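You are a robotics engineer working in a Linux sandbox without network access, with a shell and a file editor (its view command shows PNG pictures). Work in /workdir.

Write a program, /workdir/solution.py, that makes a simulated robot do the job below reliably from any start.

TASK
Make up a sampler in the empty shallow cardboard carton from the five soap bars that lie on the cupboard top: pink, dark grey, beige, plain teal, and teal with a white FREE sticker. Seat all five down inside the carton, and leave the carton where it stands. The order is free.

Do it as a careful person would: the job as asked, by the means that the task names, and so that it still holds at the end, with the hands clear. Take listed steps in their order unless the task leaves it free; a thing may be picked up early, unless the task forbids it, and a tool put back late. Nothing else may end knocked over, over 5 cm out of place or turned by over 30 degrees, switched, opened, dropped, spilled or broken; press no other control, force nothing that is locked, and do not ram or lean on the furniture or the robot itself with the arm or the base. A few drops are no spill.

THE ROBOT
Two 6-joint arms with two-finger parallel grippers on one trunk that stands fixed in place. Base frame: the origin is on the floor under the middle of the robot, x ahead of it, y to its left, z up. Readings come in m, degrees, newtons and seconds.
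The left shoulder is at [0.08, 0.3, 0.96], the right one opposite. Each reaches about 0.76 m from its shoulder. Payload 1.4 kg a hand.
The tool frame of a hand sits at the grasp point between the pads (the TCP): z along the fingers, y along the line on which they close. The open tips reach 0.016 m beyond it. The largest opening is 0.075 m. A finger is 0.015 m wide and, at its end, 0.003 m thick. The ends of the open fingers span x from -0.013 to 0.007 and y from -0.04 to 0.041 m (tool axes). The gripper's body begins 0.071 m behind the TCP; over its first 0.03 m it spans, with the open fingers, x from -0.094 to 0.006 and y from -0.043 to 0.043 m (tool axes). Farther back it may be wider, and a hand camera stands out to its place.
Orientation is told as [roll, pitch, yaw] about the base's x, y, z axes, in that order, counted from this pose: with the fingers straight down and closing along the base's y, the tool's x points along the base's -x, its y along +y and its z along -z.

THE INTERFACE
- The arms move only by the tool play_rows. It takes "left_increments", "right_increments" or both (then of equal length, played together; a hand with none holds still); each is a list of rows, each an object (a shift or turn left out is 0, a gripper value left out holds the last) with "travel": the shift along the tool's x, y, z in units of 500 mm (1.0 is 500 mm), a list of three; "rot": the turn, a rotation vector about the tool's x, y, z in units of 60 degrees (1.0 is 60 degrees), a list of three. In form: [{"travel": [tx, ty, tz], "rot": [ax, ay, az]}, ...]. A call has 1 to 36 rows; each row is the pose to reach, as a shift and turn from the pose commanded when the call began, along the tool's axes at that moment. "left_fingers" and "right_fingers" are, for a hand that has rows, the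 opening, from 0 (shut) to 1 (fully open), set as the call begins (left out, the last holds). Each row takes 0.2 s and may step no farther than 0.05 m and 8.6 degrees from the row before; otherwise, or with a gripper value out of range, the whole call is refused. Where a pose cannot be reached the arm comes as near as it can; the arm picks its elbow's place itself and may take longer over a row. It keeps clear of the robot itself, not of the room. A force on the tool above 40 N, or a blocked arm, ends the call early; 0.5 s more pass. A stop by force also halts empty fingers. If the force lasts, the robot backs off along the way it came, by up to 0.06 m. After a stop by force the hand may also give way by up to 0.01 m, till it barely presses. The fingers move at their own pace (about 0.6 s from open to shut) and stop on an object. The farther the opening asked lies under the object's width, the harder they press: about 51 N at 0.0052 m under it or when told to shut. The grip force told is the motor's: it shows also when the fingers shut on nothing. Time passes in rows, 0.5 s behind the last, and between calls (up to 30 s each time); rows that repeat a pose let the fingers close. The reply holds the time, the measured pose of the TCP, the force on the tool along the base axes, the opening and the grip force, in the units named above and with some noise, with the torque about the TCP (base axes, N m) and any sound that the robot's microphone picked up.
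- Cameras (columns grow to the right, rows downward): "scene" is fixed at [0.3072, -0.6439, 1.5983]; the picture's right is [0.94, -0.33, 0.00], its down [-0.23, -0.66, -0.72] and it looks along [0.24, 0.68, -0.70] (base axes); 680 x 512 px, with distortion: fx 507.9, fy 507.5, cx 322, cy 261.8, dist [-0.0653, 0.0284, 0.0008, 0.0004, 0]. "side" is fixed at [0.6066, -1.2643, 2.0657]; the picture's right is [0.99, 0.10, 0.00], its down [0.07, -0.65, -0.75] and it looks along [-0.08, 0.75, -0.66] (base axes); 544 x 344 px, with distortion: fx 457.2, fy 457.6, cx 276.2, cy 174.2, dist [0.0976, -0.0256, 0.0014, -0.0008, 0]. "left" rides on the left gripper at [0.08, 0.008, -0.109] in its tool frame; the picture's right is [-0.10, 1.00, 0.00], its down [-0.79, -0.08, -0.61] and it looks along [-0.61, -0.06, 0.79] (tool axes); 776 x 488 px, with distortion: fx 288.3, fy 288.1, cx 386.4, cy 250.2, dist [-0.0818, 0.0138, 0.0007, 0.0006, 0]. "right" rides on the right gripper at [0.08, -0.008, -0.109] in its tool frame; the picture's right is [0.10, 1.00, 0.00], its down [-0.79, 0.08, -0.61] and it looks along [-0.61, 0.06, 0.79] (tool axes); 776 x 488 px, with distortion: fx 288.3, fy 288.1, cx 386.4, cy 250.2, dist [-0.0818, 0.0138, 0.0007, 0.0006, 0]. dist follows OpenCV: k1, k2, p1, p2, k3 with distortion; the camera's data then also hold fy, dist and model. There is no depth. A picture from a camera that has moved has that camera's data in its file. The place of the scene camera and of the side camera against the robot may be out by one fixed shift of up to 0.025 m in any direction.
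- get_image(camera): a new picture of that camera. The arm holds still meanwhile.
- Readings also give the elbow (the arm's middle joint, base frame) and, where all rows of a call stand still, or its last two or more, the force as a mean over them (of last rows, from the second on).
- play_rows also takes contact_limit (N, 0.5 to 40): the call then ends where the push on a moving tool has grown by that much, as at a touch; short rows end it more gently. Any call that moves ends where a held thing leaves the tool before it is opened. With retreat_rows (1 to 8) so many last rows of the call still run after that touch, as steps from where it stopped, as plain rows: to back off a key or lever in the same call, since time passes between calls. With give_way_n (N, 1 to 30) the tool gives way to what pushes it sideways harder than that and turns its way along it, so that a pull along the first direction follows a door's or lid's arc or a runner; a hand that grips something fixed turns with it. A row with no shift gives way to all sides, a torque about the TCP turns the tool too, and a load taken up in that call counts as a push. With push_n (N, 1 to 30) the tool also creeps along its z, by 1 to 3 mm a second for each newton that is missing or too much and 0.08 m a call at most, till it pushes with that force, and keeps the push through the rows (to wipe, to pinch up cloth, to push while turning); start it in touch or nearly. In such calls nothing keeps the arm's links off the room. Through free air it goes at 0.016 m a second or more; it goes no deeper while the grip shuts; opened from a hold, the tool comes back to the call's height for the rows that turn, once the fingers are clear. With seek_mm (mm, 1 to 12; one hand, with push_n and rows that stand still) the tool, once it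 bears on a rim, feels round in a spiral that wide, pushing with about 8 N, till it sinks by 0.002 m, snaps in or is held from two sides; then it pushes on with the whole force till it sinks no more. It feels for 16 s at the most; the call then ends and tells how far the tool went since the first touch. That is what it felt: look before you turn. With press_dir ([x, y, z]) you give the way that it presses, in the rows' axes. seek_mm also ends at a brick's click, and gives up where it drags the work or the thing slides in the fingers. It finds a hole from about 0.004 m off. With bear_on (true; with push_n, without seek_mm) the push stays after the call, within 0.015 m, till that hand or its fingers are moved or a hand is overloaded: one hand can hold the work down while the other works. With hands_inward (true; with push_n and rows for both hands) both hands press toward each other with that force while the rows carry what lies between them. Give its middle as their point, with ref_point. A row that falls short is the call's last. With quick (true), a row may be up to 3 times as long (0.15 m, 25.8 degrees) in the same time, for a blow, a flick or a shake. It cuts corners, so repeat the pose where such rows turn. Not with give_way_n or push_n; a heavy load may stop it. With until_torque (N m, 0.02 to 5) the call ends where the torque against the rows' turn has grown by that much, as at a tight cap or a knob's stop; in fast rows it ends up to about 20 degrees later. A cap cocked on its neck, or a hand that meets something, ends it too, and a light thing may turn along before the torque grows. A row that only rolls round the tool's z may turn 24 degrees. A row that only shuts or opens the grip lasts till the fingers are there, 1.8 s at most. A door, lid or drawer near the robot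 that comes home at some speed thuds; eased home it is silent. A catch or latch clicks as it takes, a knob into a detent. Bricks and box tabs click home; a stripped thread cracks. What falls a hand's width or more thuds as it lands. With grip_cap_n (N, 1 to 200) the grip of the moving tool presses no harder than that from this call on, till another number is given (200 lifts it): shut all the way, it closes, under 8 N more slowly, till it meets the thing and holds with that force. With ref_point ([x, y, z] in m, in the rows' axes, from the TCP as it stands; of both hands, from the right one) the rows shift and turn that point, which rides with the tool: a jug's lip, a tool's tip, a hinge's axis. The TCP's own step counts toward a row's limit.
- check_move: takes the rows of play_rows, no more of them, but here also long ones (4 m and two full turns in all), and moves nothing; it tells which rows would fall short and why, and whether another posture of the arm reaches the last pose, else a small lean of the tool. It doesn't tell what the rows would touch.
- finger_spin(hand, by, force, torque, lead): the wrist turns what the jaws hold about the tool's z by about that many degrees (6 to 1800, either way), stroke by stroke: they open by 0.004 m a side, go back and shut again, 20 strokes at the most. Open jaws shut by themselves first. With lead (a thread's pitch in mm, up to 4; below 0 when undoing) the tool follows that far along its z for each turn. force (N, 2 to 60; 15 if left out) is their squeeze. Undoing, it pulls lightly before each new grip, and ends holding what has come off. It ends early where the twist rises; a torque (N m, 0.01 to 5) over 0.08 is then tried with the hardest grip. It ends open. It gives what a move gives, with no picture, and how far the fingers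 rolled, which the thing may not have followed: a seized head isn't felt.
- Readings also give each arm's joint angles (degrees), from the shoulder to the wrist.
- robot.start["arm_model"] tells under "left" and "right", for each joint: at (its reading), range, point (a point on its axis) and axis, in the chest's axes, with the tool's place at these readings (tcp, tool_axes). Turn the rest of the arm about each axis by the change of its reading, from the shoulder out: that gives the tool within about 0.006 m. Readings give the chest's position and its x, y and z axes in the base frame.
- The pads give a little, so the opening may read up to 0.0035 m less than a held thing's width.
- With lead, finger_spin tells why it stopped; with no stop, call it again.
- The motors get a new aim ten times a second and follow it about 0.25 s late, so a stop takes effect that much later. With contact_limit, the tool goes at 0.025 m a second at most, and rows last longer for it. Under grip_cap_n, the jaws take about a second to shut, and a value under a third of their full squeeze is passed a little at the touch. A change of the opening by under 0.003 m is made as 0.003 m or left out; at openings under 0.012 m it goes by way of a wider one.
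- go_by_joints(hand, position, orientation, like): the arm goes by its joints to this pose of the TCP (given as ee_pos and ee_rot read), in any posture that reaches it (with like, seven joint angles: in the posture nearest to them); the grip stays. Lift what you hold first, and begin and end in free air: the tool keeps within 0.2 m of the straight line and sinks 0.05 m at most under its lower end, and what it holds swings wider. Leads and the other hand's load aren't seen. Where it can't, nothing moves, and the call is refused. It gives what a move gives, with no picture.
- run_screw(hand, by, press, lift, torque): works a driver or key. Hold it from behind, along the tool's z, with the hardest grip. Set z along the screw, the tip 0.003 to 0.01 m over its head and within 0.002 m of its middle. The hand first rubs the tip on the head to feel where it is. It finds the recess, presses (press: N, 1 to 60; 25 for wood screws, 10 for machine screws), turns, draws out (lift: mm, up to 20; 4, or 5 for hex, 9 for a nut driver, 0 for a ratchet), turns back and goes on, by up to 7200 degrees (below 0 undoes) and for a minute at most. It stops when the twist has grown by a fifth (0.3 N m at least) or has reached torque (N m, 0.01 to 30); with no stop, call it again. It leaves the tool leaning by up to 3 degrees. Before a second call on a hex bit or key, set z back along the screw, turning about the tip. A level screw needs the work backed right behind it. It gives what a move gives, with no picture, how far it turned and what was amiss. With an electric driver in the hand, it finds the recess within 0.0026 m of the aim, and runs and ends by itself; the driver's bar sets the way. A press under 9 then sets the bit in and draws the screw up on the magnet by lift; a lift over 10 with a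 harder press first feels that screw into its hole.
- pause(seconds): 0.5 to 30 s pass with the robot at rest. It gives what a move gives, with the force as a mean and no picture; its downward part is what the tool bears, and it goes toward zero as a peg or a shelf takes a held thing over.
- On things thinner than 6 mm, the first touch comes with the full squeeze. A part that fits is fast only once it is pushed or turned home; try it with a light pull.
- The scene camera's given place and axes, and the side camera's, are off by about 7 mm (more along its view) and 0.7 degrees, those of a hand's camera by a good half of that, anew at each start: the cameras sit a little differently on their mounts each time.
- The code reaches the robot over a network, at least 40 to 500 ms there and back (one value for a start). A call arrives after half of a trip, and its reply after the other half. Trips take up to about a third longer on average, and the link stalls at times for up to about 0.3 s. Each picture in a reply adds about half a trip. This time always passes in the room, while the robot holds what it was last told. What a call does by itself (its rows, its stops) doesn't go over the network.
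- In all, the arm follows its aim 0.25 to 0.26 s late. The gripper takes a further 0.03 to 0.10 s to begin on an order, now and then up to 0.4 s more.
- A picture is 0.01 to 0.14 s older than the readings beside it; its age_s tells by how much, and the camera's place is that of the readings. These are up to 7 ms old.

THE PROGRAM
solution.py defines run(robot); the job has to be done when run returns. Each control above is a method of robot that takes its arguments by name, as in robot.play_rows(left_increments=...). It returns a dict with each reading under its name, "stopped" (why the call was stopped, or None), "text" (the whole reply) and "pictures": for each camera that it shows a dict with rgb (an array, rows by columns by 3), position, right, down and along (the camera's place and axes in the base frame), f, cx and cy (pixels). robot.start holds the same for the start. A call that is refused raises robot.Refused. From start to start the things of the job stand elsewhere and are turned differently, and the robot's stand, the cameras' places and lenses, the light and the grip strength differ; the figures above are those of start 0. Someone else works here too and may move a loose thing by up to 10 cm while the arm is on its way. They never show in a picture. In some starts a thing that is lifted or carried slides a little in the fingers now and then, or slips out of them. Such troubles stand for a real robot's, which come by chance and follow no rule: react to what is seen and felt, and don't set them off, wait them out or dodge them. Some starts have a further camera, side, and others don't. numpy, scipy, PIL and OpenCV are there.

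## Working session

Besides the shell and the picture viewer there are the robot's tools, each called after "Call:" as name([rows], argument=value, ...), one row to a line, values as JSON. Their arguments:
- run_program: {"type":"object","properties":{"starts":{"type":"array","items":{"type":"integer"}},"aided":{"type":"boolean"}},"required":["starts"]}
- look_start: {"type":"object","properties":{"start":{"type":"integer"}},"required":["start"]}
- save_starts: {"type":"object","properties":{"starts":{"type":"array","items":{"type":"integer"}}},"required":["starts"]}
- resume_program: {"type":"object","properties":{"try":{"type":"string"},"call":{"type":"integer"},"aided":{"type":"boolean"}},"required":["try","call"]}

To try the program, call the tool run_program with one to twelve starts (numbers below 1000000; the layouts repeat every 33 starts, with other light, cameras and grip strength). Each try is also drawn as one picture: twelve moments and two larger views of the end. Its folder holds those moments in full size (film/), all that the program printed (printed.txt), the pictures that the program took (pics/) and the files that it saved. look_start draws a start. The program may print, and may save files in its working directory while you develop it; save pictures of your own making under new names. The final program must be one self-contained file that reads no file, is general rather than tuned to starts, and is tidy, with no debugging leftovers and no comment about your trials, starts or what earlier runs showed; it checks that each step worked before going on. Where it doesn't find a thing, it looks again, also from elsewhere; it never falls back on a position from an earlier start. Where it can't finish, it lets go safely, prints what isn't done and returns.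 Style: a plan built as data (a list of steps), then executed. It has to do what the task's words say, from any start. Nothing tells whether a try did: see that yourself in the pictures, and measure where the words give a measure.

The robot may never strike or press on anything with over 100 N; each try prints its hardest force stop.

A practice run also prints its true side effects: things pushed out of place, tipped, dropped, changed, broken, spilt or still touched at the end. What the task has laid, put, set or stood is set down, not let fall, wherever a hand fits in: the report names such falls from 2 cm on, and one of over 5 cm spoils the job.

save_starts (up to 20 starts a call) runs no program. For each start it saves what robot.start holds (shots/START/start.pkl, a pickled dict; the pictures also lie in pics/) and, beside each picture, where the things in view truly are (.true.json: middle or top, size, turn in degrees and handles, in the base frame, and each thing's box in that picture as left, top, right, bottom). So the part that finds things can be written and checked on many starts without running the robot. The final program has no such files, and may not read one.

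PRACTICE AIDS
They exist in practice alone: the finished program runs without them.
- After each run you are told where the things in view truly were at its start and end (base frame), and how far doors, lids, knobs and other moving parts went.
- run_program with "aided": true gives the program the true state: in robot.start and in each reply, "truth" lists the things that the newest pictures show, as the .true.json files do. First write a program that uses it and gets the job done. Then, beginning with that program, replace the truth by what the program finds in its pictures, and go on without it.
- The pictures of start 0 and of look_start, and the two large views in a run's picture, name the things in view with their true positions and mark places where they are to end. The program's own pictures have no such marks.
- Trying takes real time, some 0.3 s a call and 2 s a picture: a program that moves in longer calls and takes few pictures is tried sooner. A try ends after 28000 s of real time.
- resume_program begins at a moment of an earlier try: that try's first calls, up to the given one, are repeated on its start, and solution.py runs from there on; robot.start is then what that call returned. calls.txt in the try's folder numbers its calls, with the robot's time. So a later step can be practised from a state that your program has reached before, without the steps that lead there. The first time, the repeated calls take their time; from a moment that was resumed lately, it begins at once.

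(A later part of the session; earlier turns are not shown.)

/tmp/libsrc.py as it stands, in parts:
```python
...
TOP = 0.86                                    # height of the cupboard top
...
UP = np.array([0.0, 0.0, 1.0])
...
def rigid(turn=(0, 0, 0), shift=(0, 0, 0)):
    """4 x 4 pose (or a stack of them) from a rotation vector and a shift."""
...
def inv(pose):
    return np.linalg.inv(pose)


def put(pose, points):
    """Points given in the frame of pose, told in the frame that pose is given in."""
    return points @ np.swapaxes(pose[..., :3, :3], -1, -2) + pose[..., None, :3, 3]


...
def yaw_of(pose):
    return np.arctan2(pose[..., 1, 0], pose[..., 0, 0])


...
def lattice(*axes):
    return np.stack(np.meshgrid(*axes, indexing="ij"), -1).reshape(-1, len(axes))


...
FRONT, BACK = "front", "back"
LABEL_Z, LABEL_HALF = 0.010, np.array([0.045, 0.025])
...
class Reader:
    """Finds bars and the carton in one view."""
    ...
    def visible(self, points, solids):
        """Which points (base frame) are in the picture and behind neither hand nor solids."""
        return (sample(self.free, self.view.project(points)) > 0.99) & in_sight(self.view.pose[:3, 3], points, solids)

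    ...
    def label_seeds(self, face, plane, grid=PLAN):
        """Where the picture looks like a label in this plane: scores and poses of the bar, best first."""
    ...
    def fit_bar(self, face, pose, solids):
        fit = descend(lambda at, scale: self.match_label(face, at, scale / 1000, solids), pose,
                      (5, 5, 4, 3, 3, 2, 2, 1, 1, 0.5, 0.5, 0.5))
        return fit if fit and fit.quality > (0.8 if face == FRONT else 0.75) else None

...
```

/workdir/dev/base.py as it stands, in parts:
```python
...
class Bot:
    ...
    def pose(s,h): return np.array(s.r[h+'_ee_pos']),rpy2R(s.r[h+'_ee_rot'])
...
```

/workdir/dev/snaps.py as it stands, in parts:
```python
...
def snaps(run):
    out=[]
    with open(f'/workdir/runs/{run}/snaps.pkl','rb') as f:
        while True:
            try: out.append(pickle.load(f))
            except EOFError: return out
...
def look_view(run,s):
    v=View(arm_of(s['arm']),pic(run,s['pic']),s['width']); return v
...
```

```bash
cd /workdir; cat dev/logx.py dev/injx.py dev/rp.py dev/snaps.py dev/build.py dev/ed.py; tail -n 60 runs/024_start35/log.txt | cut -c1-260
```

```text
import time,pickle
np.set_printoptions(precision=1,suppress=True,linewidth=220)
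LOG=open('log.txt','w'); T0=time.time(); NCALL=[0]
def say(*a): print(*a,file=LOG,flush=True)
SNAP=open('snaps.pkl','wb'); NPIC=[0]
def snap(kind,**k): pickle.dump(dict(kind=kind,call=NCALL[0],pic=NPIC[0],**k),SNAP); SNAP.flush()
def sh(n): return 't' if n=='plain teal' else n[0]
def pp(p): return '(%.0f,%.0f,%.0f|%.0f%s)'%(*(p[:3,3]*1000),np.degrees(yaw_of(p)),'' if p[2,2]>.999 else ' tilt%.0f'%np.degrees(np.arccos(p[2,2])))
GN=[(l,o) for l in (0,14,26,37,46) for o in (0,18,35)]
def show(st):
    g=st.goal; how=GN[[x is st.how for x in GRIPS].index(True)] if st.action=='carry' else ((st.how.spot[:2]*1000).astype(int).tolist(),(st.how.travel[:2]*1000).astype(int).tolist())
    lev=level_of(np.eye(4),g)
    return f"{'D' if st.action=='shove' and st.how.drag else st.action[0]}:{st.name[:3]}:{st.arm.name[0].upper()}{how}>{'T' if lev is None else lev}({g[0,3]*1000:.0f},{g[1,3]*1000:.0f},{np.degrees(yaw_of(g))%180:.0f})".replace(' ','')
def wrap(cls,name):
    def deco(f):
        orig=getattr(cls,name); setattr(cls,name,lambda s,*a,**k:f(orig,s,*a,**k))
    return deco
class Spy:
    def __init__(s,r): s.r=r; s.start=r.start; s.Refused=r.Refused
    def play_rows(s,**k):
        NCALL[0]+=1; r=s.r.play_rows(**k); snap('rows',args=k,reply={a:b for a,b in r.items() if a not in('pictures','truth','text')}); return r
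    def get_image(s,**k):
        NCALL[0]+=1; NPIC[0]+=1; r=s.r.get_image(**k); snap('truth',truth=r.get('truth')); return r
@wrap(Planner,'plan')
def _(o,s):
    t=time.time(); snap('plan',things={n:p for n,p in s.things.items() if isinstance(n,str)},arms=[vars(a) for a in s.arms],ground=s.ground,slipped=set(s.slipped)); p=o(s); say('PLAN #%d %.0fs'%(NCALL[0],time.time()-t),' '.join(map(show,p))); return p
@wrap(World,'survey')
def _(o,s,V):
    t=time.time(); b=s.poses(); o(s,V); snap('survey',before=b,after=s.poses(),arms=[dict(vars(a)) for a in s.arms],poses=[v.pose for v in V],clutter=[np.float16(c.distances) for c in s.clutter]); say('SURVEY #%d %.0fs'%(NCALL[0],time.time()-t),' '.join(''.join(sh(x.stay.name) for x in v.sightings) or '-' for v in V),' '.join(sh(n)+pp(p) for n,p in s.poses().items()))
@wrap(World,'hunt')
def _(o,s,V,n):
    t=time.time(); f=o(s,V,n); say('HUNT',n,s.astray[n]*1000,'%.0fs'%(time.time()-t),f and (f.face,round(f.quality,2),pp(f.pose))); return f
@wrap(Sighting,'surprise')
def _(o,s,v):
    r=o(s,v); s.sur=r; return r
@wrap(Reader,'fit_held')
def _(o,s,face,g):
    r=o(s,face,g); d=None if r is None else unscrew(g@inv(r)); Reader.note=' held None' if r is None else ' held %s %s'%(np.degrees(d[:3]),d[3:]*1000); return r
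@wrap(Job,'look')
def _(o,s,arm,search=False):
    before={n:(x.pose,x.sighted) for n,x in s.world.stays.items()}; a0=dict(vars(arm)); g0=s.grip
    Reader.note=''; r=o(s,arm,search); v=s.world.views[-1]
    snap('look',before=before,after=s.world.poses(),arm=a0,grip=g0,width=v.width,search=search,shown=r,pose=v.pose)
    say('  look #%d'%NCALL[0],' '.join(sh(x.stay.name)+('%.1f'%x.sur if hasattr(x,'sur') else '+') for x in v.sightings),'wob %.1f'%np.linalg.norm(unscrew(v.wobble)/WOBBLE)+Reader.note); return r
@wrap(Job,'do')
def _(o,s,st):
    say('STEP #%d t=%.0f'%(NCALL[0],time.time()-T0),show(st))
    try: r=o(s,st)
    except Trouble as e: say('  TROUBLE #%d'%NCALL[0],type(e).__name__,str(e)[:110],'w %.4f'%s.drive.width(st.arm)); raise
    P=s.world.poses(); say('  done',r,pp(inv(P['carton'])@P[st.name]),'carton',pp(P['carton'])); return r
@wrap(Job,'release')
def _(o,s,arm,name,opt,slot):
    c=s.things['carton']; bar=s.drive.tool(arm)@inv(s.grip); say('  release aim',pp(inv(c)@slot),'believed',pp(inv(c)@bar)); snap('release',name=name,believed=inv(c)@bar,aim=inv(c)@slot); o(s,arm,name,opt,slot)
@wrap(Job,'down')
def _(o,s,arm,opt,shares):
    s.drive.errs=[]
    try: o(s,arm,opt,shares)
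    finally: say('  down #%d cost %.1f lean %.0f slack %.2f'%(NCALL[0],opt.cost,np.degrees(np.arccos(-opt.tool[2,2])),arm.slack(opt.tool)),' '.join(s.drive.errs),'F',np.array(s.drive.reply[arm.name+'_force'])); s.drive.errs=[]
@wrap(Job,'up')
def _(o,s,arm,opt):
    pre=s.drive.errs; s.drive.errs=[]; w=s.drive.width(arm)
    try: o(s,arm,opt)
    finally: say('  up w %.4f'%w,' '.join(s.drive.errs),'| stroke '+' '.join(pre) if w<.01 else '')
Driver.errs=[]
@wrap(Driver,'line')
def _(o,s,arm,pose,*a):
    o(s,arm,pose,*a); e=(s.tool(arm)[:3,3]-pose[:3,3])*1000; s.errs=s.errs+['%.0f,%.0f,%.0f'%tuple(np.round(e)+0)]
_run=run
def run(robot):
    try: _run(Spy(robot))
    except Exception:
        import traceback; say(traceback.format_exc()); raise
    say('END #%d t=%.0f'%(NCALL[0],time.time()-T0))
INJ=dict(rng=None,n=0,done=0)
@wrap(Job,'place')
def _(o,job,arm,name,goal):
    if INJ['rng'] is None: INJ['rng']=np.random.default_rng(int(abs(job.things['carton'][0,3])*1e7)); INJ['at']=set(INJ['rng'].choice(6,2,replace=False))
    rng=INJ['rng']; c=job.things['carton']
    if level_of(np.eye(4),goal) is None: return o(job,arm,name,goal)
    INJ['n']+=1
    if INJ['n']-1 not in INJ['at']: return o(job,arm,name,goal)
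    opt=cheapest(place_options(arm,job.grip,(c@goal)[None],{'carton':c},DOING))
    begin,end=job.drive.joints(arm),arm.joints_for(opt.over); want=rng.uniform(-.02,.03)
    for sh in np.linspace(0,1,60):
        t=arm.tool(begin+sh*(end-begin)); p=(inv(c)@t@inv(job.grip))[:2,3]
        if (CARTON[:2]-abs(p)).min()>want: break
    job.go(arm,shifted(t,max(RIM+.035-lowest(t,job.load()),0)*UP)); job.drive.fingers(arm,OPEN)
    say('DROP',name,'inside by %.0f'%(want*1000)); raise Trouble('injected drop')
from snaps import *
from t10 import show
def world_at(run,call):
    S=snaps(run); s=[x for x in S if x['kind']=='plan' and x['call']==call][0]; sv=[x for x in S if x['kind']=='survey' and x['call']<=call][-1]
    w=World([arm_of(a) for a in s['arms']]); w.stays={n:Stay(n,p,True) for n,p in s['things'].items()}; w.ground=s['ground']
    for d in sv['clutter']:
        k=Clutter.__new__(Clutter); k.distances=np.float32(d); w.clutter={k:rigid(shift=(TOP+CARTON[2])*UP)}
    return w
if __name__=='__main__':
    for call in sys.argv[2:]:
        P=Planner(world_at(sys.argv[1],int(call)),[],()); t=time.time(); p=P.plan(); print(call,'%.0fs'%(time.time()-t),' '.join(map(show,p)),'LEFT'*bool(P.bars(None)),flush=True)
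from t_view import *
def snaps(run):
    out=[]
    with open(f'/workdir/runs/{run}/snaps.pkl','rb') as f:
        while True:
            try: out.append(pickle.load(f))
            except EOFError: return out
def tr(S,name='soap carton'):
    last=None
    for s in S:
        if s['kind']=='truth' and s['truth']:
            for t in s['truth']:
                if t['name']==name:
                    cur=(*t['centre'],t['yaw'])
                    if cur!=last: print('#%d'%s['call'],cur,end='; ')
                    last=cur
    print()
def pic(run,k):
    fs=[f for f in sorted(glob.glob(f'/workdir/runs/{run}/pics/*.png'),key=lambda f:int(f.split('/')[-1].split('_')[0])) if not f.split('/')[-1].startswith('000')]
    f=fs[k-1]; p=json.load(open(f[:-4]+'.json')); p['rgb']=cv2.imread(f)[:,:,::-1].copy(); return p
def arm_of(d):
    a=Arm.__new__(Arm); a.__dict__.update(d); return a
def look_view(run,s):
    v=View(arm_of(s['arm']),pic(run,s['pic']),s['width']); return v
def show_looks(run,calls,cols=3,w=520,key='after'):
    S=snaps(run); ims=[]
    for c in calls:
        s=[x for x in S if x['kind']=='look' and x['call']==c][0]; v=look_view(run,s); v.pose=s['pose']
        im=overlay(v,s['after']) if key else overlay(v,{}); cv2.putText(im,str(c),(5,30),0,1,(255,255,0),2); ims.append(im)
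    montage(ims,'/workdir/view/a.png',min(cols,len(ims)),w)
if __name__=='__main__':
    if len(sys.argv)>2: show_looks(sys.argv[1],list(map(int,sys.argv[2:])))
    else: tr(snaps(sys.argv[1]))
import glob,sys
def source(extra=(),upto='99'):
    s=''.join(open(f).read() for f in sorted(glob.glob('/workdir/src/*.py')) if f.split('/')[-1][:2]<=upto)
    return s+''.join('\n\n'+open(f).read() for f in extra)
if __name__=='__main__':
    upto='99'; a=sys.argv[1:]
    if a and a[0].isdigit(): upto=a.pop(0)
    open('/workdir/solution.py','w').write(source(a,upto))
def sub(f,a,b,n=1):
    s=open(f).read(); assert s.count(a)>=1,(f,a); open(f,'w').write(s.replace(a,b) if n==0 else s.replace(a,b,n))
def between(f,a,b,new):
    s=open(f).read(); i=s.index(a); j=s.index(b,i) if b else len(s); open(f,'w').write(s[:i]+new+s[j:])
G,V,W,R,P,M,J=['/workdir/src/'+n+'.py' for n in '10_geometry 20_vision 30_world 40_reach 50_plan 60_motion 70_job'.split()]
  look #202 t1.1 c2.5 wob 1.6
  look #206 t1.6 wob 2.4
  down #212 cost 1.9 lean 44 slack 0.13 0,1,1 0,-2,1 -1,2,-2 -1,-2,2 3,1,4 1,0,-1 F [-1.9  0.1  1.1]
  up w 0.0000 -10,2,-21 0,0,-1 -1,1,2 | stroke 0,-1,-1 2,1,2 1,0,3 1,-2,3 2,0,4 2,0,3 2,-1,3
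  look #225 t+ c1.8 b1.2 wob 0.7
  done False (220,-164,-18|-52) carton (456,-29,889|91)
PLAN #225 5s s:pla:L([32,51],[-23,-18])>T(199,-145,133)
STEP #225 t=631 s:pla:L([32,51],[-23,-18])>T(199,-145,133)
  look #227 t1.2 c2.0 d1.8 b1.4 wob 1.1
  look #230 t1.6 c1.4 wob 1.3
  down #235 cost 1.0 lean 35 slack 0.21 -2,-2,1 -3,1,-6 3,0,-1 0,0,3 1,1,0 F [ 1.9 -0.4  1.6]
  up w 0.0000 -3,-2,-4 2,1,1 -2,1,-5 0,0,1 | stroke 0,0,1 2,1,2 1,0,3 0,0,3
  look #246 c2.1 d1.4 b3.1 t+ wob 1.2
  done False (208,-152,-18|-47) carton (455,-29,889|91)
PLAN #246 24s c:pla:L(37,35)>1(56,-7,90) s:sti:R([60,8],[-58,11])>T(-174,93,89)
STEP #246 t=690 c:pla:L(37,35)>1(56,-7,90)
  look #248 t1.4 wob 1.3
  look #251 t1.6 wob 2.0
  down #256 cost 0.5 lean 37 slack 0.28 -1,0,-3 0,1,1 0,-1,-1 1,-1,2 1,1,1 F [-5.2  1.9 -0.1]
  up w 0.0606 -3,0,-12 -2,1,4 
  look #262 c1.3 d1.2 b0.9 p2.7 wob 1.6 held [-0.6  0.6  0.5] [1.8 0.  0.2]
  look #266 c0.8 p1.1 wob 1.4 held [-0.3 -0.   0.1] [ 0.2 -0.  -0. ]
  down #272 cost 0.0 lean 38 slack 0.91 0,-1,-1 0,-1,1 1,0,0 1,-1,4 3,0,3 2,-2,3 F [ 1.8 -1.6  2.9]
  release aim (56,-8,5|90) believed (54,-9,9|-90)
  up w 0.0674 -1,0,-1 1,1,1 
  look #277 c1.0 d1.4 p2.3 t+ wob 1.3
  done True (54,-9,6|-90) carton (455,-29,889|91)
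STEP #277 t=752 s:sti:R([60,8],[-58,11])>T(-174,93,89)
  look #280 c1.0 d1.6 s2.5 p1.4 t1.5 wob 1.6
  look #284 c1.7 s1.2 wob 1.8
  down #288 cost 0.4 lean 0 slack 0.31 0,-1,3 -1,0,-1 1,0,1 -1,0,0 F [-1.  -0.2  1. ]
  up w 0.0000 -3,1,-2 1,0,3 | stroke 3,-1,-2 0,-1,2 1,1,2 0,0,0 -1,-1,-1
  look #298 c0.9 s+ wob 1.5
  done False (-180,91,-19|92) carton (455,-30,890|91)
PLAN #298 1s c:sti:R(37,18)>1(-57,-17,0)
STEP #298 t=791 c:sti:R(37,18)>1(-57,-17,0)
  look #301 c0.2 d1.7 s3.5 t1.9 wob 0.9
  look #305 c0.3 s1.4 t1.4 wob 0.9
  down #308 cost 0.2 lean 37 slack 0.38 0,0,0 0,0,-1 0,0,0 F [ 1.6 -0.4  1.7]
  up w 0.0604 -7,-2,-2 
  TROUBLE #311 Trouble the right arm was stopped: stopped in row 5 (right hand): the held thing left the tool; the commanded pose is  w 0.0000
SURVEY #338 22s ct c ctp - c ctsdp ctdp csp ctsd - c ctdp c(456,-30,889|91) t(464,24,895|1) s(363,-205,871|-175) d(466,-29,874|1) p(457,-116,874|-179) b(461,52,874|-0)
PLAN #338 1s c:sti:R(46,18)>1(-57,-17,180)
STEP #338 t=869 c:sti:R(46,18)>1(-57,-17,180)
  look #341 c0.7 t1.3 s2.8 wob 0.7
  look #345 b+ c0.5 s2.1 wob 0.7
  down #348 cost 0.2 lean 46 slack 0.21 0,1,0 -1,0,-1 0,-1,1 F [-0.7  0.5  2.1]
  up w 0.0604 -3,-1,-3 -2,-1,-2 1,0,1 
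  look #355 c2.5 wob 2.3 held None
  look #359 c2.1 wob 2.3 held None
  down #363 cost 0.0 lean 46 slack 0.61 -2,-1,-3 0,0,2 1,0,0 0,1,-1 F [-1.   0.3  1.1]
  release aim (-57,-17,5|-0) believed (-56,-16,5|-180)
  up w 0.0664 0,1,6 1,0,2 
  look #368 c1.7 t1.1 s+ wob 2.5
  done False (-57,-16,5|-180) carton (458,-31,890|91)
PLAN #368 2s 
SURVEY #394 21s cts c cts - c cts cts cs ct - cs cts c(458,-31,889|91) t(466,24,895|1) s(474,-87,895|-90) d(468,-30,874|1) p(459,-116,874|-179)
SURVEY #416 37s tcs c tcs - c tcs tcs cs tc - cs tcs tcs - - cs tcs tcs - - tc tcsd t(465,24,895|1) c(457,-31,889|91) s(474,-87,895|-90) d(468,-29,874|1) p(459,-116,874|-179)
PLAN #416 0s 
END #418 t=1093
```

```bash
cd /workdir/dev; cat src 2>/dev/null; cat ../src/20_vision.py; python3 - <<'E'
from snaps import *
S=snaps('024_start35')
for s in S:
    if s['kind']=='look' and s['call'] in (341,345,355,368):
        print(s['call'],{n:(np.round(p[:3,3]*1000).tolist(),round(float(np.degrees(yaw_of(p))))) for n,p in s['after'].items()})
E
python3 snaps.py 024_start35 341 345 355
```

```text
# ------------------------------------------------------------------------------------ vision

# The open gripper's outline as its own camera sees it (left hand, tool frame, mm).
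OUTLINE = (
    [(6.9, -39.2, 10.8), (6.9, -44.5, -16.1), (7.0, -60.9, -54.8), (7.1, -60.9, -62.4)],
    [(5.9, -60.8, -63.3), (-41.5, -61.3, -62.8)],
    [(5.6, -37.5, 13.6), (-1.2, -37.6, 15.8), (-9.6, -37.5, 12.4), (-48.6, -37.6, -44.0)],
    [(-0.6, -19.2, -71.1), (-1.3, 1.0, -70.8)],
    [(7.0, 2.5, -74.4), (6.9, 2.2, -67.7)],
    [(7.5, 4.6, -65.3), (7.2, 26.4, -65.1)],
    [(5.8, 37.5, 13.1), (-1.0, 37.5, 16.0), (-11.3, 37.3, 10.1), (-40.3, 37.7, -32.2)],
    [(7.0, 39.4, 10.6), (7.4, 44.3, -16.7), (6.8, 59.2, -51.0), (6.4, 59.7, -71.1)])
# One finger in slices from tip to root: tool z, least tool x, thickness.
FINGER = np.array([[0.016, -0.003, 0.003], [0.012, -0.011, 0.003], [-0.016, -0.030, 0.0075],
                   [-0.044, -0.050, 0.019], [-0.055, -0.090, 0.0235], [-0.071, -0.094, 0.0235]])
FINGER_EDGE = 0.007                           # greatest tool x of a finger

# The wrapper's print (bar frame, mm): white shapes, the brand's letters, the sticker.
WHITE = (
    [(-28.3, 20.4), (-18.1, 20.4), (-13.5, 15.5), (-15.9, 13.8), (-18.2, 15.6), (-18.2, 5.3),
     (-27.9, 5.3), (-27.9, 15.5), (-30.0, 13.7), (-32.4, 15.5)],
    [(-5.4, 19.9), (8.0, 19.8), (8.7, 5.1), (-4.9, 5.0)],
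    [(19.8, 20.0), (24.2, 20.0), (24.2, 11.3), (29.0, 9.1), (28.0, 5.8), (20.0, 8.7)],
    [(-57, -11.8), (57, -12.0), (57, -22.3), (-57, -22.3)])
BRAND = (
    [(-25, -1.9), (-27.6, -0.7), (-30.2, -2.2), (-24.8, -5.8), (-27.4, -7.3), (-30.5, -6)],
    [(-22, -0.8), (-22, -6), (-19.1, -7.4), (-16.1, -6), (-16.1, -0.8)],
    [(-12.9, -0.8), (-8.7, -1), (-6.9, -4.2), (-8.7, -7.2), (-12.9, -7.3), (-12.9, -0.8)],
    [(-4.1, -0.9), (0, -1.1), (1.9, -4.2), (0, -7.2), (-4.1, -7.4), (-4.1, -0.9)],
    [(4.9, -0.9), (4.9, -7.4), (9.9, -7.5)],
    [(15.1, -0.9), (17.9, -2.1), (17.9, -6.3), (15.1, -7.6), (12.3, -6.2), (12.3, -2.1), (15.1, -0.9)],
    [(20.7, -1), (23, -7.4), (25.5, -1.3), (28, -7.5), (30.4, -1.1)])
# On its back (left, bottom, right, top): the bar code's patch and stripes, then lines of text.
BACK_PRINT = ((-16.5, 2.3, 16.5, 25.2), (-14.3, 8.5, 14, 23), (-37.5, 15, -28, 21), (-40, 7.5, -25.5, 12),
              (21, 17.3, 43, 21), (21, 12, 43, 15.7), (23, 6.7, 41, 10.2),
              (-39, -16.6, 39, -14), (-42, -20.4, 42, -17.8), (-34, -24.2, 34, -21.6))
FRONT, BACK = "front", "back"
LABEL_Z, LABEL_HALF = 0.010, np.array([0.045, 0.025])
# Tint of each wrapper against its white: log(red / green), log(green / blue).
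TINTS = {"pink": (0.36, -0.18), "dark grey": (-0.08, -0.12), "beige": (0.08, 0.32), "teal": (-0.7, 0.03)}

# How a held bar may shift between the pads (turn, shift in its own frame), and where to seek it then.
HOLD_SPREAD = np.array([0.02, 0.1, 0.02, 0.01, 0.001, 0.004])
SLIDES = rigid([(0, turn, 0) for turn in (0, 0.2, -0.2, 0, 0, 0)],
               [(0, 0, 0)] * 3 + [(0.012, 0, 0), (-0.012, 0, 0), (0, 0, -0.01)])

CELL = 0.0025                                 # top view of the work area
PLAN_ORIGIN, PLAN_SHAPE = np.array([0.2, -0.7]), (320, 560)
PLAN = (lattice(*map(np.arange, PLAN_SHAPE)) * CELL + PLAN_ORIGIN).reshape(PLAN_SHAPE + (2,))

# What a picture says about a pose: its normal equations there, how well it matched, and with what.
Fit = namedtuple("Fit", "pose hessian gradient quality name face", defaults=(None, None))


def blur(image, across, down=None):
    return cv2.GaussianBlur(image, (0, 0), sigmaX=across, sigmaY=down or across)


def sample(image, uv):
    uv = np.float32(uv)
    return cv2.remap(image, uv[..., 0], uv[..., 1], cv2.INTER_LINEAR)


@functools.lru_cache(maxsize=100)
def label_image(face, blur_x, blur_y):
    """Layers of the print at 0.5 mm a pixel: white shapes, lettering, sticker, the sort's own word."""
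    def layer(shapes=(), strokes=()):
        image = np.zeros((257, 481), np.uint8)
        shapes, strokes = ([np.int32((np.array(p) + (60, 32)) * 64) for p in group] for group in (shapes, strokes))
        cv2.fillPoly(image, shapes, 1, shift=4)
        cv2.polylines(image, strokes, False, 1, 6, shift=4)
        return np.float32(image[::2, ::2])

    def box(left, bottom, right, top):
        return layer([[(left, bottom), (right, bottom), (right, top), (left, top)]])

    if face == BACK:
        patch, stripes, word, weight, *lines = (box(*part) for part in BACK_PRINT)
        layers = [patch - 0.8 * stripes, sum(lines), patch, word + 0.5 * weight]
    else:
        white = layer(WHITE)
        small_print = (0.7 * box(-43.6, -20.1, -31.2, -13.7) + 0.3 * box(-5.4, -18.6, 23.7, -15.6)
                       + 0.5 * box(29.4, -18.8, 43.7, -15.0))
        sticker = np.maximum(white, box(-0.4, 2.7, 36.0, 18.5)) - white - 0.9 * box(7, 5.2, 28.5, 16)
        layers = [white - small_print, layer(strokes=BRAND), sticker, box(-31.2, -20.2, -12.1, -13.8)]
    return blur(np.dstack(layers), blur_x, blur_y)


def label_at(face, xy, blur_xy):
    image = label_image(face, *np.maximum(np.round(blur_xy / 0.00025), 1) / 2)
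    return sample(image, (xy + (0.060, 0.032)) / 0.0005)


@functools.lru_cache(maxsize=None)
def label_patterns(face):
    """For every tenth degree: the yaw, the white print as a top view shows it, and the label's extent."""
    offsets, patterns = lattice(*[np.arange(-20, 21) * CELL] * 2).reshape(41, 41, 2), []
    for yaw in np.radians(np.arange(0, 360, 10)):
        xy = offsets @ flat(0, 0, 0, yaw)[:2, :2]
        window = np.float32((abs(xy) < LABEL_HALF - 0.002).all(2))
        pattern = (label_at(face, xy, np.full(2, 0.0025)) - label_at(face, xy, np.full(2, 0.01)))[..., 0] * window
        patterns.append((yaw, pattern / np.linalg.norm(pattern), window))
    return patterns


def in_sight(eye, points, solids):
    """Which points no solid hides from the eye."""
    clear = np.ones(points.shape[:-1], bool)
    for pose, half in solids:
        origin = put(inv(pose), eye[None])[0]
        ray = put(inv(pose), points) - origin + 1e-9
        near, far = (-half - origin) / ray, (half - origin) / ray
        enter, leave = np.minimum(near, far).max(-1), np.maximum(near, far).min(-1)
        clear &= (enter > leave) | (enter > 1) | (leave < 0)
    return clear


def finger_points(width):
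    """Corner points of the slices of both fingers, shaped (2, slices, 4, 3)."""
    one = np.array([[(x, width / 2 + y, z) for x in (back, FINGER_EDGE) for y in (0, thick)]
                    for z, back, thick in FINGER])
    return np.array([one, one * (1, -1, 1)])


def along_edges(edges, spacing):
    """Points and unit tangents along straight edges."""
    points, tangents = [], []
    for a, b in edges:
        length = np.linalg.norm(b - a)
        count = max(2, int(length / spacing))
        points.append(a + np.outer((np.arange(count) + 0.5) / count, b - a))
        tangents.append(np.tile((b - a) / length, (count, 1)))
    return np.vstack(points), np.vstack(tangents)


def descend(measure, pose, scales, spread=(0.06, 0.012)):
    """Gauss-Newton on a pose from coarse to fine, loosely held to where it began."""
    prior, begin, fit = np.diag(np.repeat(spread, 3) ** -2.0), inv(pose), None
    for scale in scales:
        fit = measure(pose, scale)
        if fit is None:
            break
        pose = pose @ screw(-np.linalg.solve(fit.hessian + prior, fit.gradient + prior @ unscrew(begin @ pose)))
    return fit


class View:
    """One picture of a hand camera."""

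    def __init__(self, arm, picture, width):
        self.arm, self.width, self.rgb = arm, width, picture["rgb"]
        self.joints = arm.invert(camera_pose(picture) @ inv(arm.mount))
        self.focal = np.array([picture["f"], picture.get("fy", picture["f"])])
        self.centre = np.array([picture["cx"], picture["cy"]]) - 0.5
        self.lens = picture.get("dist", [0] * 5)
        self.wobble, self.sightings, self.pose = np.eye(4), [], None
        self.locate()

    def locate(self):
        self.pose = self.arm.camera(self.joints) @ self.wobble

    def pixels(self, points):
        """Where points of the camera's frame show in the picture."""
        k1, k2, p1, p2, k3 = self.lens
        x, y = np.moveaxis(points[..., :2] / np.maximum(points[..., 2:], 1e-3), -1, 0)
        r = np.minimum(x * x + y * y, 6)
        gain = 1 + r * (k1 + r * (k2 + r * k3))
        bent = np.stack([x * gain + 2 * p1 * x * y + p2 * (r + 2 * x * x),
                         y * gain + 2 * p2 * x * y + p1 * (r + 2 * y * y)], -1)
        return np.clip(bent * self.focal + self.centre, -9999, 9999)

    def project(self, points, pose=np.eye(4)):
        return self.pixels(put(inv(self.pose) @ pose, points))


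class Reader:
    """Finds bars and the carton in one view."""

    def __init__(self, view):
        self.view = view
        colour = np.float32(view.rgb)
        self.white, self.soft = colour.min(2) - 0.4 * colour.max(2), blur(colour, 0.7)
        self.tint = -np.diff(np.log(blur(colour, 1.0) + 10), axis=2)
        rows, columns = self.white.shape
        fingers = view.pixels(put(inv(view.arm.mount @ view.arm.seat), finger_points(view.width)))
        hand = np.zeros((rows, columns), np.uint8)
        body = np.vstack([fingers[:, -1].reshape(-1, 2), [(columns / 3, rows), (columns / 1.5, rows)]])
        for part in (*fingers, body):
            cv2.fillConvexPoly(hand, cv2.convexHull(np.int32(part.reshape(-1, 2))), 1)
        self.tint -= np.median(self.tint[hand > 0], axis=0)           # the gripper is neutral grey
        self.free = np.float32(cv2.dilate(hand, np.ones((11, 11), np.uint8)) == 0)

    def visible(self, points, solids):
        """Which points (base frame) are in the picture and behind neither hand nor solids."""
        return (sample(self.free, self.view.project(points)) > 0.99) & in_sight(self.view.pose[:3, 3], points, solids)

    def laid_out(self, image, plane, grid=PLAN, steepness=0.35):
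        """The image at the points of a grid in a plane, and where that is worth anything."""
        points, eye = np.dstack([grid, np.zeros(grid.shape[:2])]), (inv(plane) @ self.view.pose)[:3, 3]
        uv, steep = self.view.project(points, plane), eye[2] > steepness * np.linalg.norm(points - eye, axis=2)
        return sample(image, uv), steep & (sample(self.free, uv) > 0.99)

    def label_seeds(self, face, plane, grid=PLAN):
        """Where the picture looks like a label in this plane: scores and poses of the bar, best first."""
        plan, valid = self.laid_out(self.white, plane, grid)
        weight = np.float32(valid)
        plan = (blur(plan * weight, 0.8) / (blur(weight, 0.8) + 1e-3)
                - blur(plan * weight, 4) / (blur(weight, 4) + 1e-3)) * weight
        left, top, width, height = cv2.boundingRect(np.uint8(valid))
        if min(width, height) < 20:
            return []
        plan, grid = (whole[top:top + height, left:left + width] for whole in (plan, grid))
        yaws, scores = zip(*[(yaw, cv2.filter2D(plan, -1, pattern) / np.sqrt(cv2.filter2D(plan**2 + 4, -1, window)))
                             for yaw, pattern, window in label_patterns(face)])
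        best, which = np.max(scores, 0), np.argmax(scores, 0)
        peaks = map(tuple, np.argwhere((best == cv2.dilate(best, np.ones((9, 9)))) & (best > 0.42)))
        return [(best[at], plane @ flat(*grid[at], -LABEL_Z, yaws[which[at]]))
                for at in sorted(peaks, key=lambda at: -best[at])[:10]]

    def fit_bar(self, face, pose, solids):
        fit = descend(lambda at, scale: self.match_label(face, at, scale / 1000, solids), pose,
                      (5, 5, 4, 3, 3, 2, 2, 1, 1, 0.5, 0.5, 0.5))
        return fit if fit and fit.quality > (0.8 if face == FRONT else 0.75) else None

    def fit_held(self, face, grip):
        """The tool in the frame of the bar that it holds, given what it was; None if that does not show."""
        tool = self.view.pose @ inv(self.view.arm.mount @ self.view.arm.seat)
        for slide in SLIDES:
            fit = self.fit_bar(face, tool @ inv(grip) @ slide, [])
            if fit:
                prior, off = np.diag(HOLD_SPREAD**-2), unscrew(grip @ inv(tool) @ fit.pose)
                step = np.linalg.solve(fit.hessian / 4 + prior, fit.gradient / 4 + prior @ off)
                return inv(fit.pose @ screw(-step)) @ tool
        return None

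    def match_label(self, face, pose, smooth, solids):
        """Compare the picture with the print of a bar at this pose."""
        eye = (inv(pose) @ self.view.pose)[:3, 3]
        cross = self.view.project(np.array([[0, 0, LABEL_Z], [1e-3, 0, LABEL_Z], [0, 1e-3, LABEL_Z]]), pose)
        footprint = 1e-3 * np.linalg.norm(np.linalg.pinv(cross[1:] - cross[0]), axis=0)
        if eye[2] < LABEL_Z + 0.01 or not 1e-4 < footprint.max() < 0.005:
            return None
        step = np.clip(max(footprint.min(), smooth / 2), 0.0006, 0.002)
        xs, ys = (np.arange(-int(h / step), int(h / step) + 1) * step for h in LABEL_HALF)
        points = lattice(xs, ys, [LABEL_Z]).reshape(len(xs), len(ys), 3)
        seen = self.visible(put(pose, points), solids)
        if seen.mean() < 0.4:
            return None
        uv, layers = self.view.project(points, pose), label_at(face, points[..., :2], footprint)
        white, printed = sample(self.white, uv), seen & (layers[..., 0] > 0.6)
        if printed.any():
            glare = np.float32(white > 1.2 * np.percentile(white[printed], 40) + 5)
            seen &= blur(glare, 0.003 / step) < 0.08 + 30 * smooth**1.2
        if seen.mean() < 0.35:
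            return None
        weight = np.float32(seen)[..., None]
        stack = np.dstack([white, layers, weight]) * weight
        fine, coarse = (blur(stack, s / step) for s in (smooth, smooth + 0.009))
        stack = fine[..., :5] / (fine[..., 5:] + 1e-3) - coarse[..., :5] / (coarse[..., 5:] + 1e-3)
        shown, basis, trust = stack[seen][:, 0], stack[seen][:, 1:], 1.0
        for _ in range(3):
            solver = np.linalg.solve((basis.T * trust) @ basis + np.eye(4) * 0.05, basis.T * trust)
            gains = solver @ shown
            misfit = shown - basis @ gains
            noise = max(1.48 * np.median(abs(misfit)), 0.04 * abs(gains[0]), 0.4)
            trust = 1 / (1 + (misfit / (2.4 * noise)) ** 2)
        if gains[0] < 3:
            return None
        slope = np.dstack(np.gradient(stack @ np.r_[1, gains] / 2, step))[seen]
        rays = points[seen] - eye
        slope = np.c_[slope, -(slope * rays[:, :2]).sum(1) / rays[:, 2]]
        change = np.c_[np.cross(points[seen], slope), slope]
        change -= basis @ (solver @ change)
        weighted = change.T * trust * step**2 / (16 * np.prod(np.hypot(footprint, smooth)) + 2e-5) / noise**2
        return Fit(pose, weighted @ change, weighted @ misfit, np.corrcoef(shown, basis @ gains)[0, 1],
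                   self.name_bar(face, sample(self.tint, uv)[seen], layers[seen], gains), face)

    @staticmethod
    def name_bar(face, tint, layers, gains):
        """Which bar this is; just "teal" where the sticker's place is hidden."""
        body = np.median(tint[abs(layers).sum(1) < 0.3], axis=0) if (abs(layers).sum(1) < 0.3).any() else 0
        name = min(TINTS, key=lambda n: min(np.linalg.norm(body - np.multiply(TINTS[n], k)) for k in (0.5, 1)))
        if name == "teal" and face == FRONT and (abs(layers[:, 2]) > 0.2).mean() > 0.03:
            return "stickered teal" if gains[2] > 0.35 * gains[0] else "plain teal"
        return name

    def carton_votes(self):
        """Top view: above zero under cardboard, below zero on anything else, zero if unseen."""
        red, yellow = np.moveaxis(self.tint, 2, 0)
        card = np.where((red > 0.1) & (yellow > 0), np.clip((yellow - 0.19) / 0.12, 0, 1) - 0.4, -0.1)
        low, high = (self.laid_out(card, rigid(shift=z * UP), steepness=0.25) for z in (TOP, RIM))
        return np.minimum(low[0], high[0]) * (low[1] & high[1])

    def fit_carton(self, pose, solids):
        def measure(at, reach):
            eye = (inv(at) @ self.view.pose)[:3, 3]
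            ends = corners(CARTON)
            outline = [(a, b) for a, b in itertools.combinations(ends, 2)
                       if (a != b).sum() == 1 and ((np.sign(a) * eye > CARTON) & (a == b)).sum() == 1]
            points, tangents = along_edges(outline, 0.005)
            seen = self.visible(put(at, points)[None], solids)[0]
            return match_edges(self.view, self.soft, at, points[seen], tangents[seen], reach,
                               self.tint[..., 1], self.free) if seen.sum() > 25 else None

        fits = (descend(measure, pose, (6, 5, 4, 3, 3, 3), (0.01, 0.004)),
                descend(measure, pose, (14, 12, 8, 8, 5, 4, 3, 3, 3)))
        near, far = (fit.quality if fit and fit.quality > 0.65 else 0 for fit in fits)
        return fits[int(far > near + 0.15)]._replace(name="carton") if near or far else None


def edge_frames(view, pose, points, tangents):
    """Pixels of edge points, their normals in the picture, and how the pixels move with the points."""
    uv = view.project(points, pose)
    moves = np.stack([(view.project(points + axis * 1e-4, pose) - uv) / 1e-4 for axis in np.eye(3)], -1)
    normals = np.einsum("nij,nj->ni", moves, tangents)[:, ::-1] * (1, -1)
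    return uv, normals / (np.linalg.norm(normals, axis=1, keepdims=True) + 1e-9), moves


def match_edges(view, image, pose, points, tangents, reach, inner=None, free=None):
    """Compare model edges with the nearest strong edges; inner is an image that is higher inside."""
    uv, normals, moves = edge_frames(view, pose, points, tangents)
    normals *= np.sign(np.einsum("ni,nij,nj->n", normals, moves, points))[:, None]
    steps = np.arange(-reach - 3, reach + 3.1, 0.5)
    lines = uv[:, None] + steps[:, None] * normals[:, None]
    profile, steps = sample(image, lines), steps[6:-6]
    strength = np.linalg.norm(profile[:, 5:-7] - profile[:, 7:-5], axis=2)
    drop, usable = np.ones_like(strength), np.ones(len(uv), bool)
    if inner is not None:
        drop, usable = sample(inner, lines), sample(free, lines).min(1) > 0.99
        drop = np.clip(drop[:, :-12] - drop[:, 12:], 0, 0.3)
    rows = np.arange(len(uv))
    peak = np.clip((strength * drop * np.exp(-0.5 * (steps / reach) ** 2)).argmax(1), 1, len(steps) - 2)
    before, at, after = (strength[rows, peak + k] for k in (-1, 0, 1))
    offset = steps[peak] + 0.5 * np.clip(0.5 * (before - after) / np.minimum(before - 2 * at + after, -1e-6), -1, 1)
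    found = usable & (drop[rows, peak] * np.clip(at / 8, 1, 5) > 0.12)
    if found.sum() < 20:
        return None
    slope, noise = np.einsum("ni,nij->nj", normals, moves), max(0.5, reach / 4)
    change = np.c_[np.cross(points, slope), slope]
    weighted = change.T * found * 0.4 / (noise**2 + (offset / 2) ** 2)
    return Fit(pose, weighted @ change, -weighted @ offset, (found & (abs(offset) < 1.5)).sum() / usable.sum())


def fit_gripper(views):
    """Where the open gripper sits in its camera's frame, from the mean of several views."""
    view, arm = views[0], views[0].arm
    image = blur(np.mean([v.rgb for v in views], axis=0, dtype=np.float32), 0.8)
    lines = [np.array(line) * (1, arm.side, 1) / 1000 for line in OUTLINE]
    points, tangents = along_edges([edge for line in lines for edge in zip(line, line[1:])], 0.002)
    pose = view.pose @ inv(arm.mount)
    normals = edge_frames(view, pose, points, tangents)[1][::3]
    shifts = lattice(*[np.linspace(-0.015, 0.015, 25)] * 3)
    uv = view.project(points[::3] + shifts[:, None], pose)
    strength = np.linalg.norm(sample(image, uv + 2 * normals) - sample(image, uv - 2 * normals), axis=2)
    pose = pose @ rigid(shift=shifts[np.minimum(strength, 20).mean(1).argmax()])
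    fit = descend(lambda at, reach: match_edges(view, image, at, points, tangents, reach),
                  pose, (5, 4, 3, 2, 2), (0.008, 0.004))
    return fit._replace(pose=inv(view.pose) @ fit.pose) if fit and fit.quality > 0.7 else None


def find_carton(votes):
    """The pose at which the carton's footprint gathers most votes, or None."""
    offsets = lattice(*[np.arange(-62, 63) * CELL] * 2).reshape(125, 125, 2)
    best, pose = 0.02, None
    for yaw in np.radians(np.arange(0, 180, 4)):
        window = np.float32((abs(offsets @ flat(0, 0, 0, yaw)[:2, :2]) < CARTON[:2]).all(2))
        score = cv2.filter2D(np.float32(votes), -1, window / window.sum(), borderType=cv2.BORDER_CONSTANT)
        at = np.unravel_index(score.argmax(), PLAN_SHAPE)
        if score[at] > best:
            best, pose = score[at], flat(*PLAN[at], TOP + CARTON[2], yaw)
    return pose


class Clutter:
    """Whatever else stands on the top: all within the wood's outline that has not the wood's tint."""

    def __init__(self, views, things, ground):
        def square(cells):
            return np.ones((cells, cells), np.uint8)

        points = np.dstack([PLAN, np.full(PLAN_SHAPE, TOP)])
        solids = [(pose, half_of(name) + 0.008) for name, pose in things.items()]
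        plans, valid = [], []
        for reader in map(Reader, views):
            plan, worth = reader.laid_out(reader.tint, rigid(shift=TOP * UP), steepness=0.25)
            plans.append(plan)
            valid.append(worth & reader.visible(points, solids))
        plans, valid = np.array(plans), np.array(valid)
        wood = np.median(plans[valid & self.filled((ground[..., ::-1] - PLAN_ORIGIN[::-1]) / CELL)], axis=0)
        votes = (valid * np.sign(np.linalg.norm(plans - wood, axis=3) - 0.14)).sum(0)
        bare = cv2.findNonZero(cv2.morphologyEx(np.uint8(votes < 0), cv2.MORPH_OPEN, square(15)))
        top = cv2.erode(np.uint8(self.filled(bare)), square(21)) > 0 if bare is not None else False
        sheen = (abs(put(inv(things["carton"]), points)[..., :2]) < CARTON[:2] + 0.04).all(2)
        taken = cv2.morphologyEx(np.uint8((votes > 0) & top & ~sheen), cv2.MORPH_OPEN, square(7))
        self.distances = (cv2.distanceTransform(1 - taken, cv2.DIST_L2, 5) - 1) * CELL

    @staticmethod
    def filled(cells):
        return cv2.fillConvexPoly(np.zeros(PLAN_SHAPE, np.uint8), cv2.convexHull(np.int32(cells)), 1) > 0

    def distance(self, points):
        cells = np.clip(np.int32((points[..., :2] - PLAN_ORIGIN) / CELL + 0.5), 0, np.subtract(PLAN_SHAPE, 1))
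        return self.distances[cells[..., 0], cells[..., 1]]
341 {'carton': ([456.0, -30.0, 889.0], 91), 'plain teal': ([464.0, 24.0, 895.0], 1), 'stickered teal': ([363.0, -205.0, 871.0], -174), 'dark grey': ([466.0, -29.0, 874.0], 1), 'pink': ([457.0, -116.0, 874.0], -179), 'beige': ([461.0, 52.0, 874.0], 0)}
345 {'carton': ([458.0, -30.0, 889.0], 91), 'plain teal': ([466.0, 24.0, 895.0], 1), 'stickered teal': ([366.0, -205.0, 870.0], -174), 'dark grey': ([468.0, -29.0, 874.0], 1), 'pink': ([460.0, -116.0, 874.0], -179), 'beige': ([280.0, -283.0, 876.0], 90)}
355 {'carton': ([458.0, -31.0, 889.0], 91), 'plain teal': ([466.0, 24.0, 895.0], 1), 'dark grey': ([468.0, -29.0, 874.0], 1), 'pink': ([460.0, -116.0, 874.0], -179), 'beige': ([280.0, -283.0, 876.0], 90)}
368 {'carton': ([458.0, -31.0, 890.0], 91), 'plain teal': ([466.0, 24.0, 895.0], 1), 'dark grey': ([468.0, -30.0, 874.0], 1), 'pink': ([459.0, -116.0, 874.0], -179), 'beige': ([280.0, -284.0, 876.0], 90), 'stickered teal': ([475.0, -88.0, 895.0], -89)}
```

View /workdir/view/a.png

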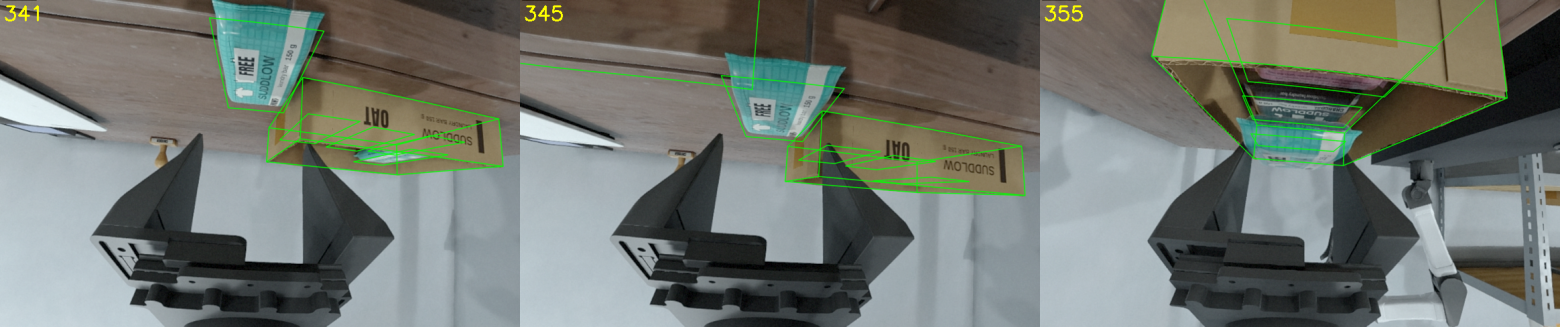

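```bash
cd /workdir/dev; cat t_view.py | head -40; python3 - <<'E'
from snaps import *
S=snaps('024_start35')
s=[x for x in S if x['kind']=='look' and x['call']==345][0]; v=look_view('024_start35',s); r=Reader(v)
for sc,seed in r.label_seeds(FRONT, rigid(shift=(TOP + 0.022) * UP)):
    f=r.fit_bar(FRONT,seed,[])
    if f:
        pts=lattice(np.linspace(-.045,.045,20),np.linspace(-.025,.025,12),[LABEL_Z]).reshape(20,12,3)
        print(round(sc,2),f.name,round(f.quality,3),np.round(f.pose[:3,3],3),round(f.pose[2,2],3),r.visible(put(f.pose,pts),[]).mean(), np.sqrt(np.diag(np.linalg.inv(f.hessian))).round(4))
E
```

```text
from lib import *
def overlay(v,poses,col=(0,255,0),im=None):
    im=(255*(v.rgb/255.)**.7).astype(np.uint8) if im is None else im
    for n,p in poses.items():
        half=CARTON if n=='carton' else BAR; E=corners(half)
        for a,b in itertools.combinations(E,2):
            if (a!=b).sum()==1 and (n=='carton' or (a[2]>0 and b[2]>0)):
                P=a+np.outer(np.linspace(0,1,10),b-a)
                if put(inv(v.pose)@p,P)[:,2].min()>.02: cv2.polylines(im,[np.int32(v.project(P,p)*16)],False,col,1,cv2.LINE_AA,4)
    return im
def montage(ims,f,cols=3,w=520):
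    ims=[cv2.resize(i,(w,int(w*i.shape[0]/i.shape[1])),interpolation=cv2.INTER_AREA) for i in ims]
    while len(ims)%cols: ims.append(ims[0]*0)
    cv2.imwrite(f,np.vstack([np.hstack(ims[i:i+cols]) for i in range(0,len(ims),cols)])[:,:,::-1])
import json,glob
def pics_of(run):
    out=[]
    for f in sorted(glob.glob(f'/workdir/runs/{run}/pics/*.png'),key=lambda f:int(f.split('/')[-1].split('_')[0])):
        n=f.split('/')[-1][:-4]; cam=n.split('_')[1]
        if cam in('left','right'):
            p=json.load(open(f[:-4]+'.json')); p['rgb']=cv2.imread(f)[:,:,::-1].copy(); out.append((n,cam,p))
    return out
0.74 stickered teal 0.928 [ 0.36 -0.2   0.87] 1.0 1.0 [0.01 0.   0.   0.   0.   0.  ]
0.58 beige 0.923 [ 0.28 -0.28  0.88] 0.998 0.4583333333333333 [0.02 0.01 0.02 0.   0.   0.  ]
```

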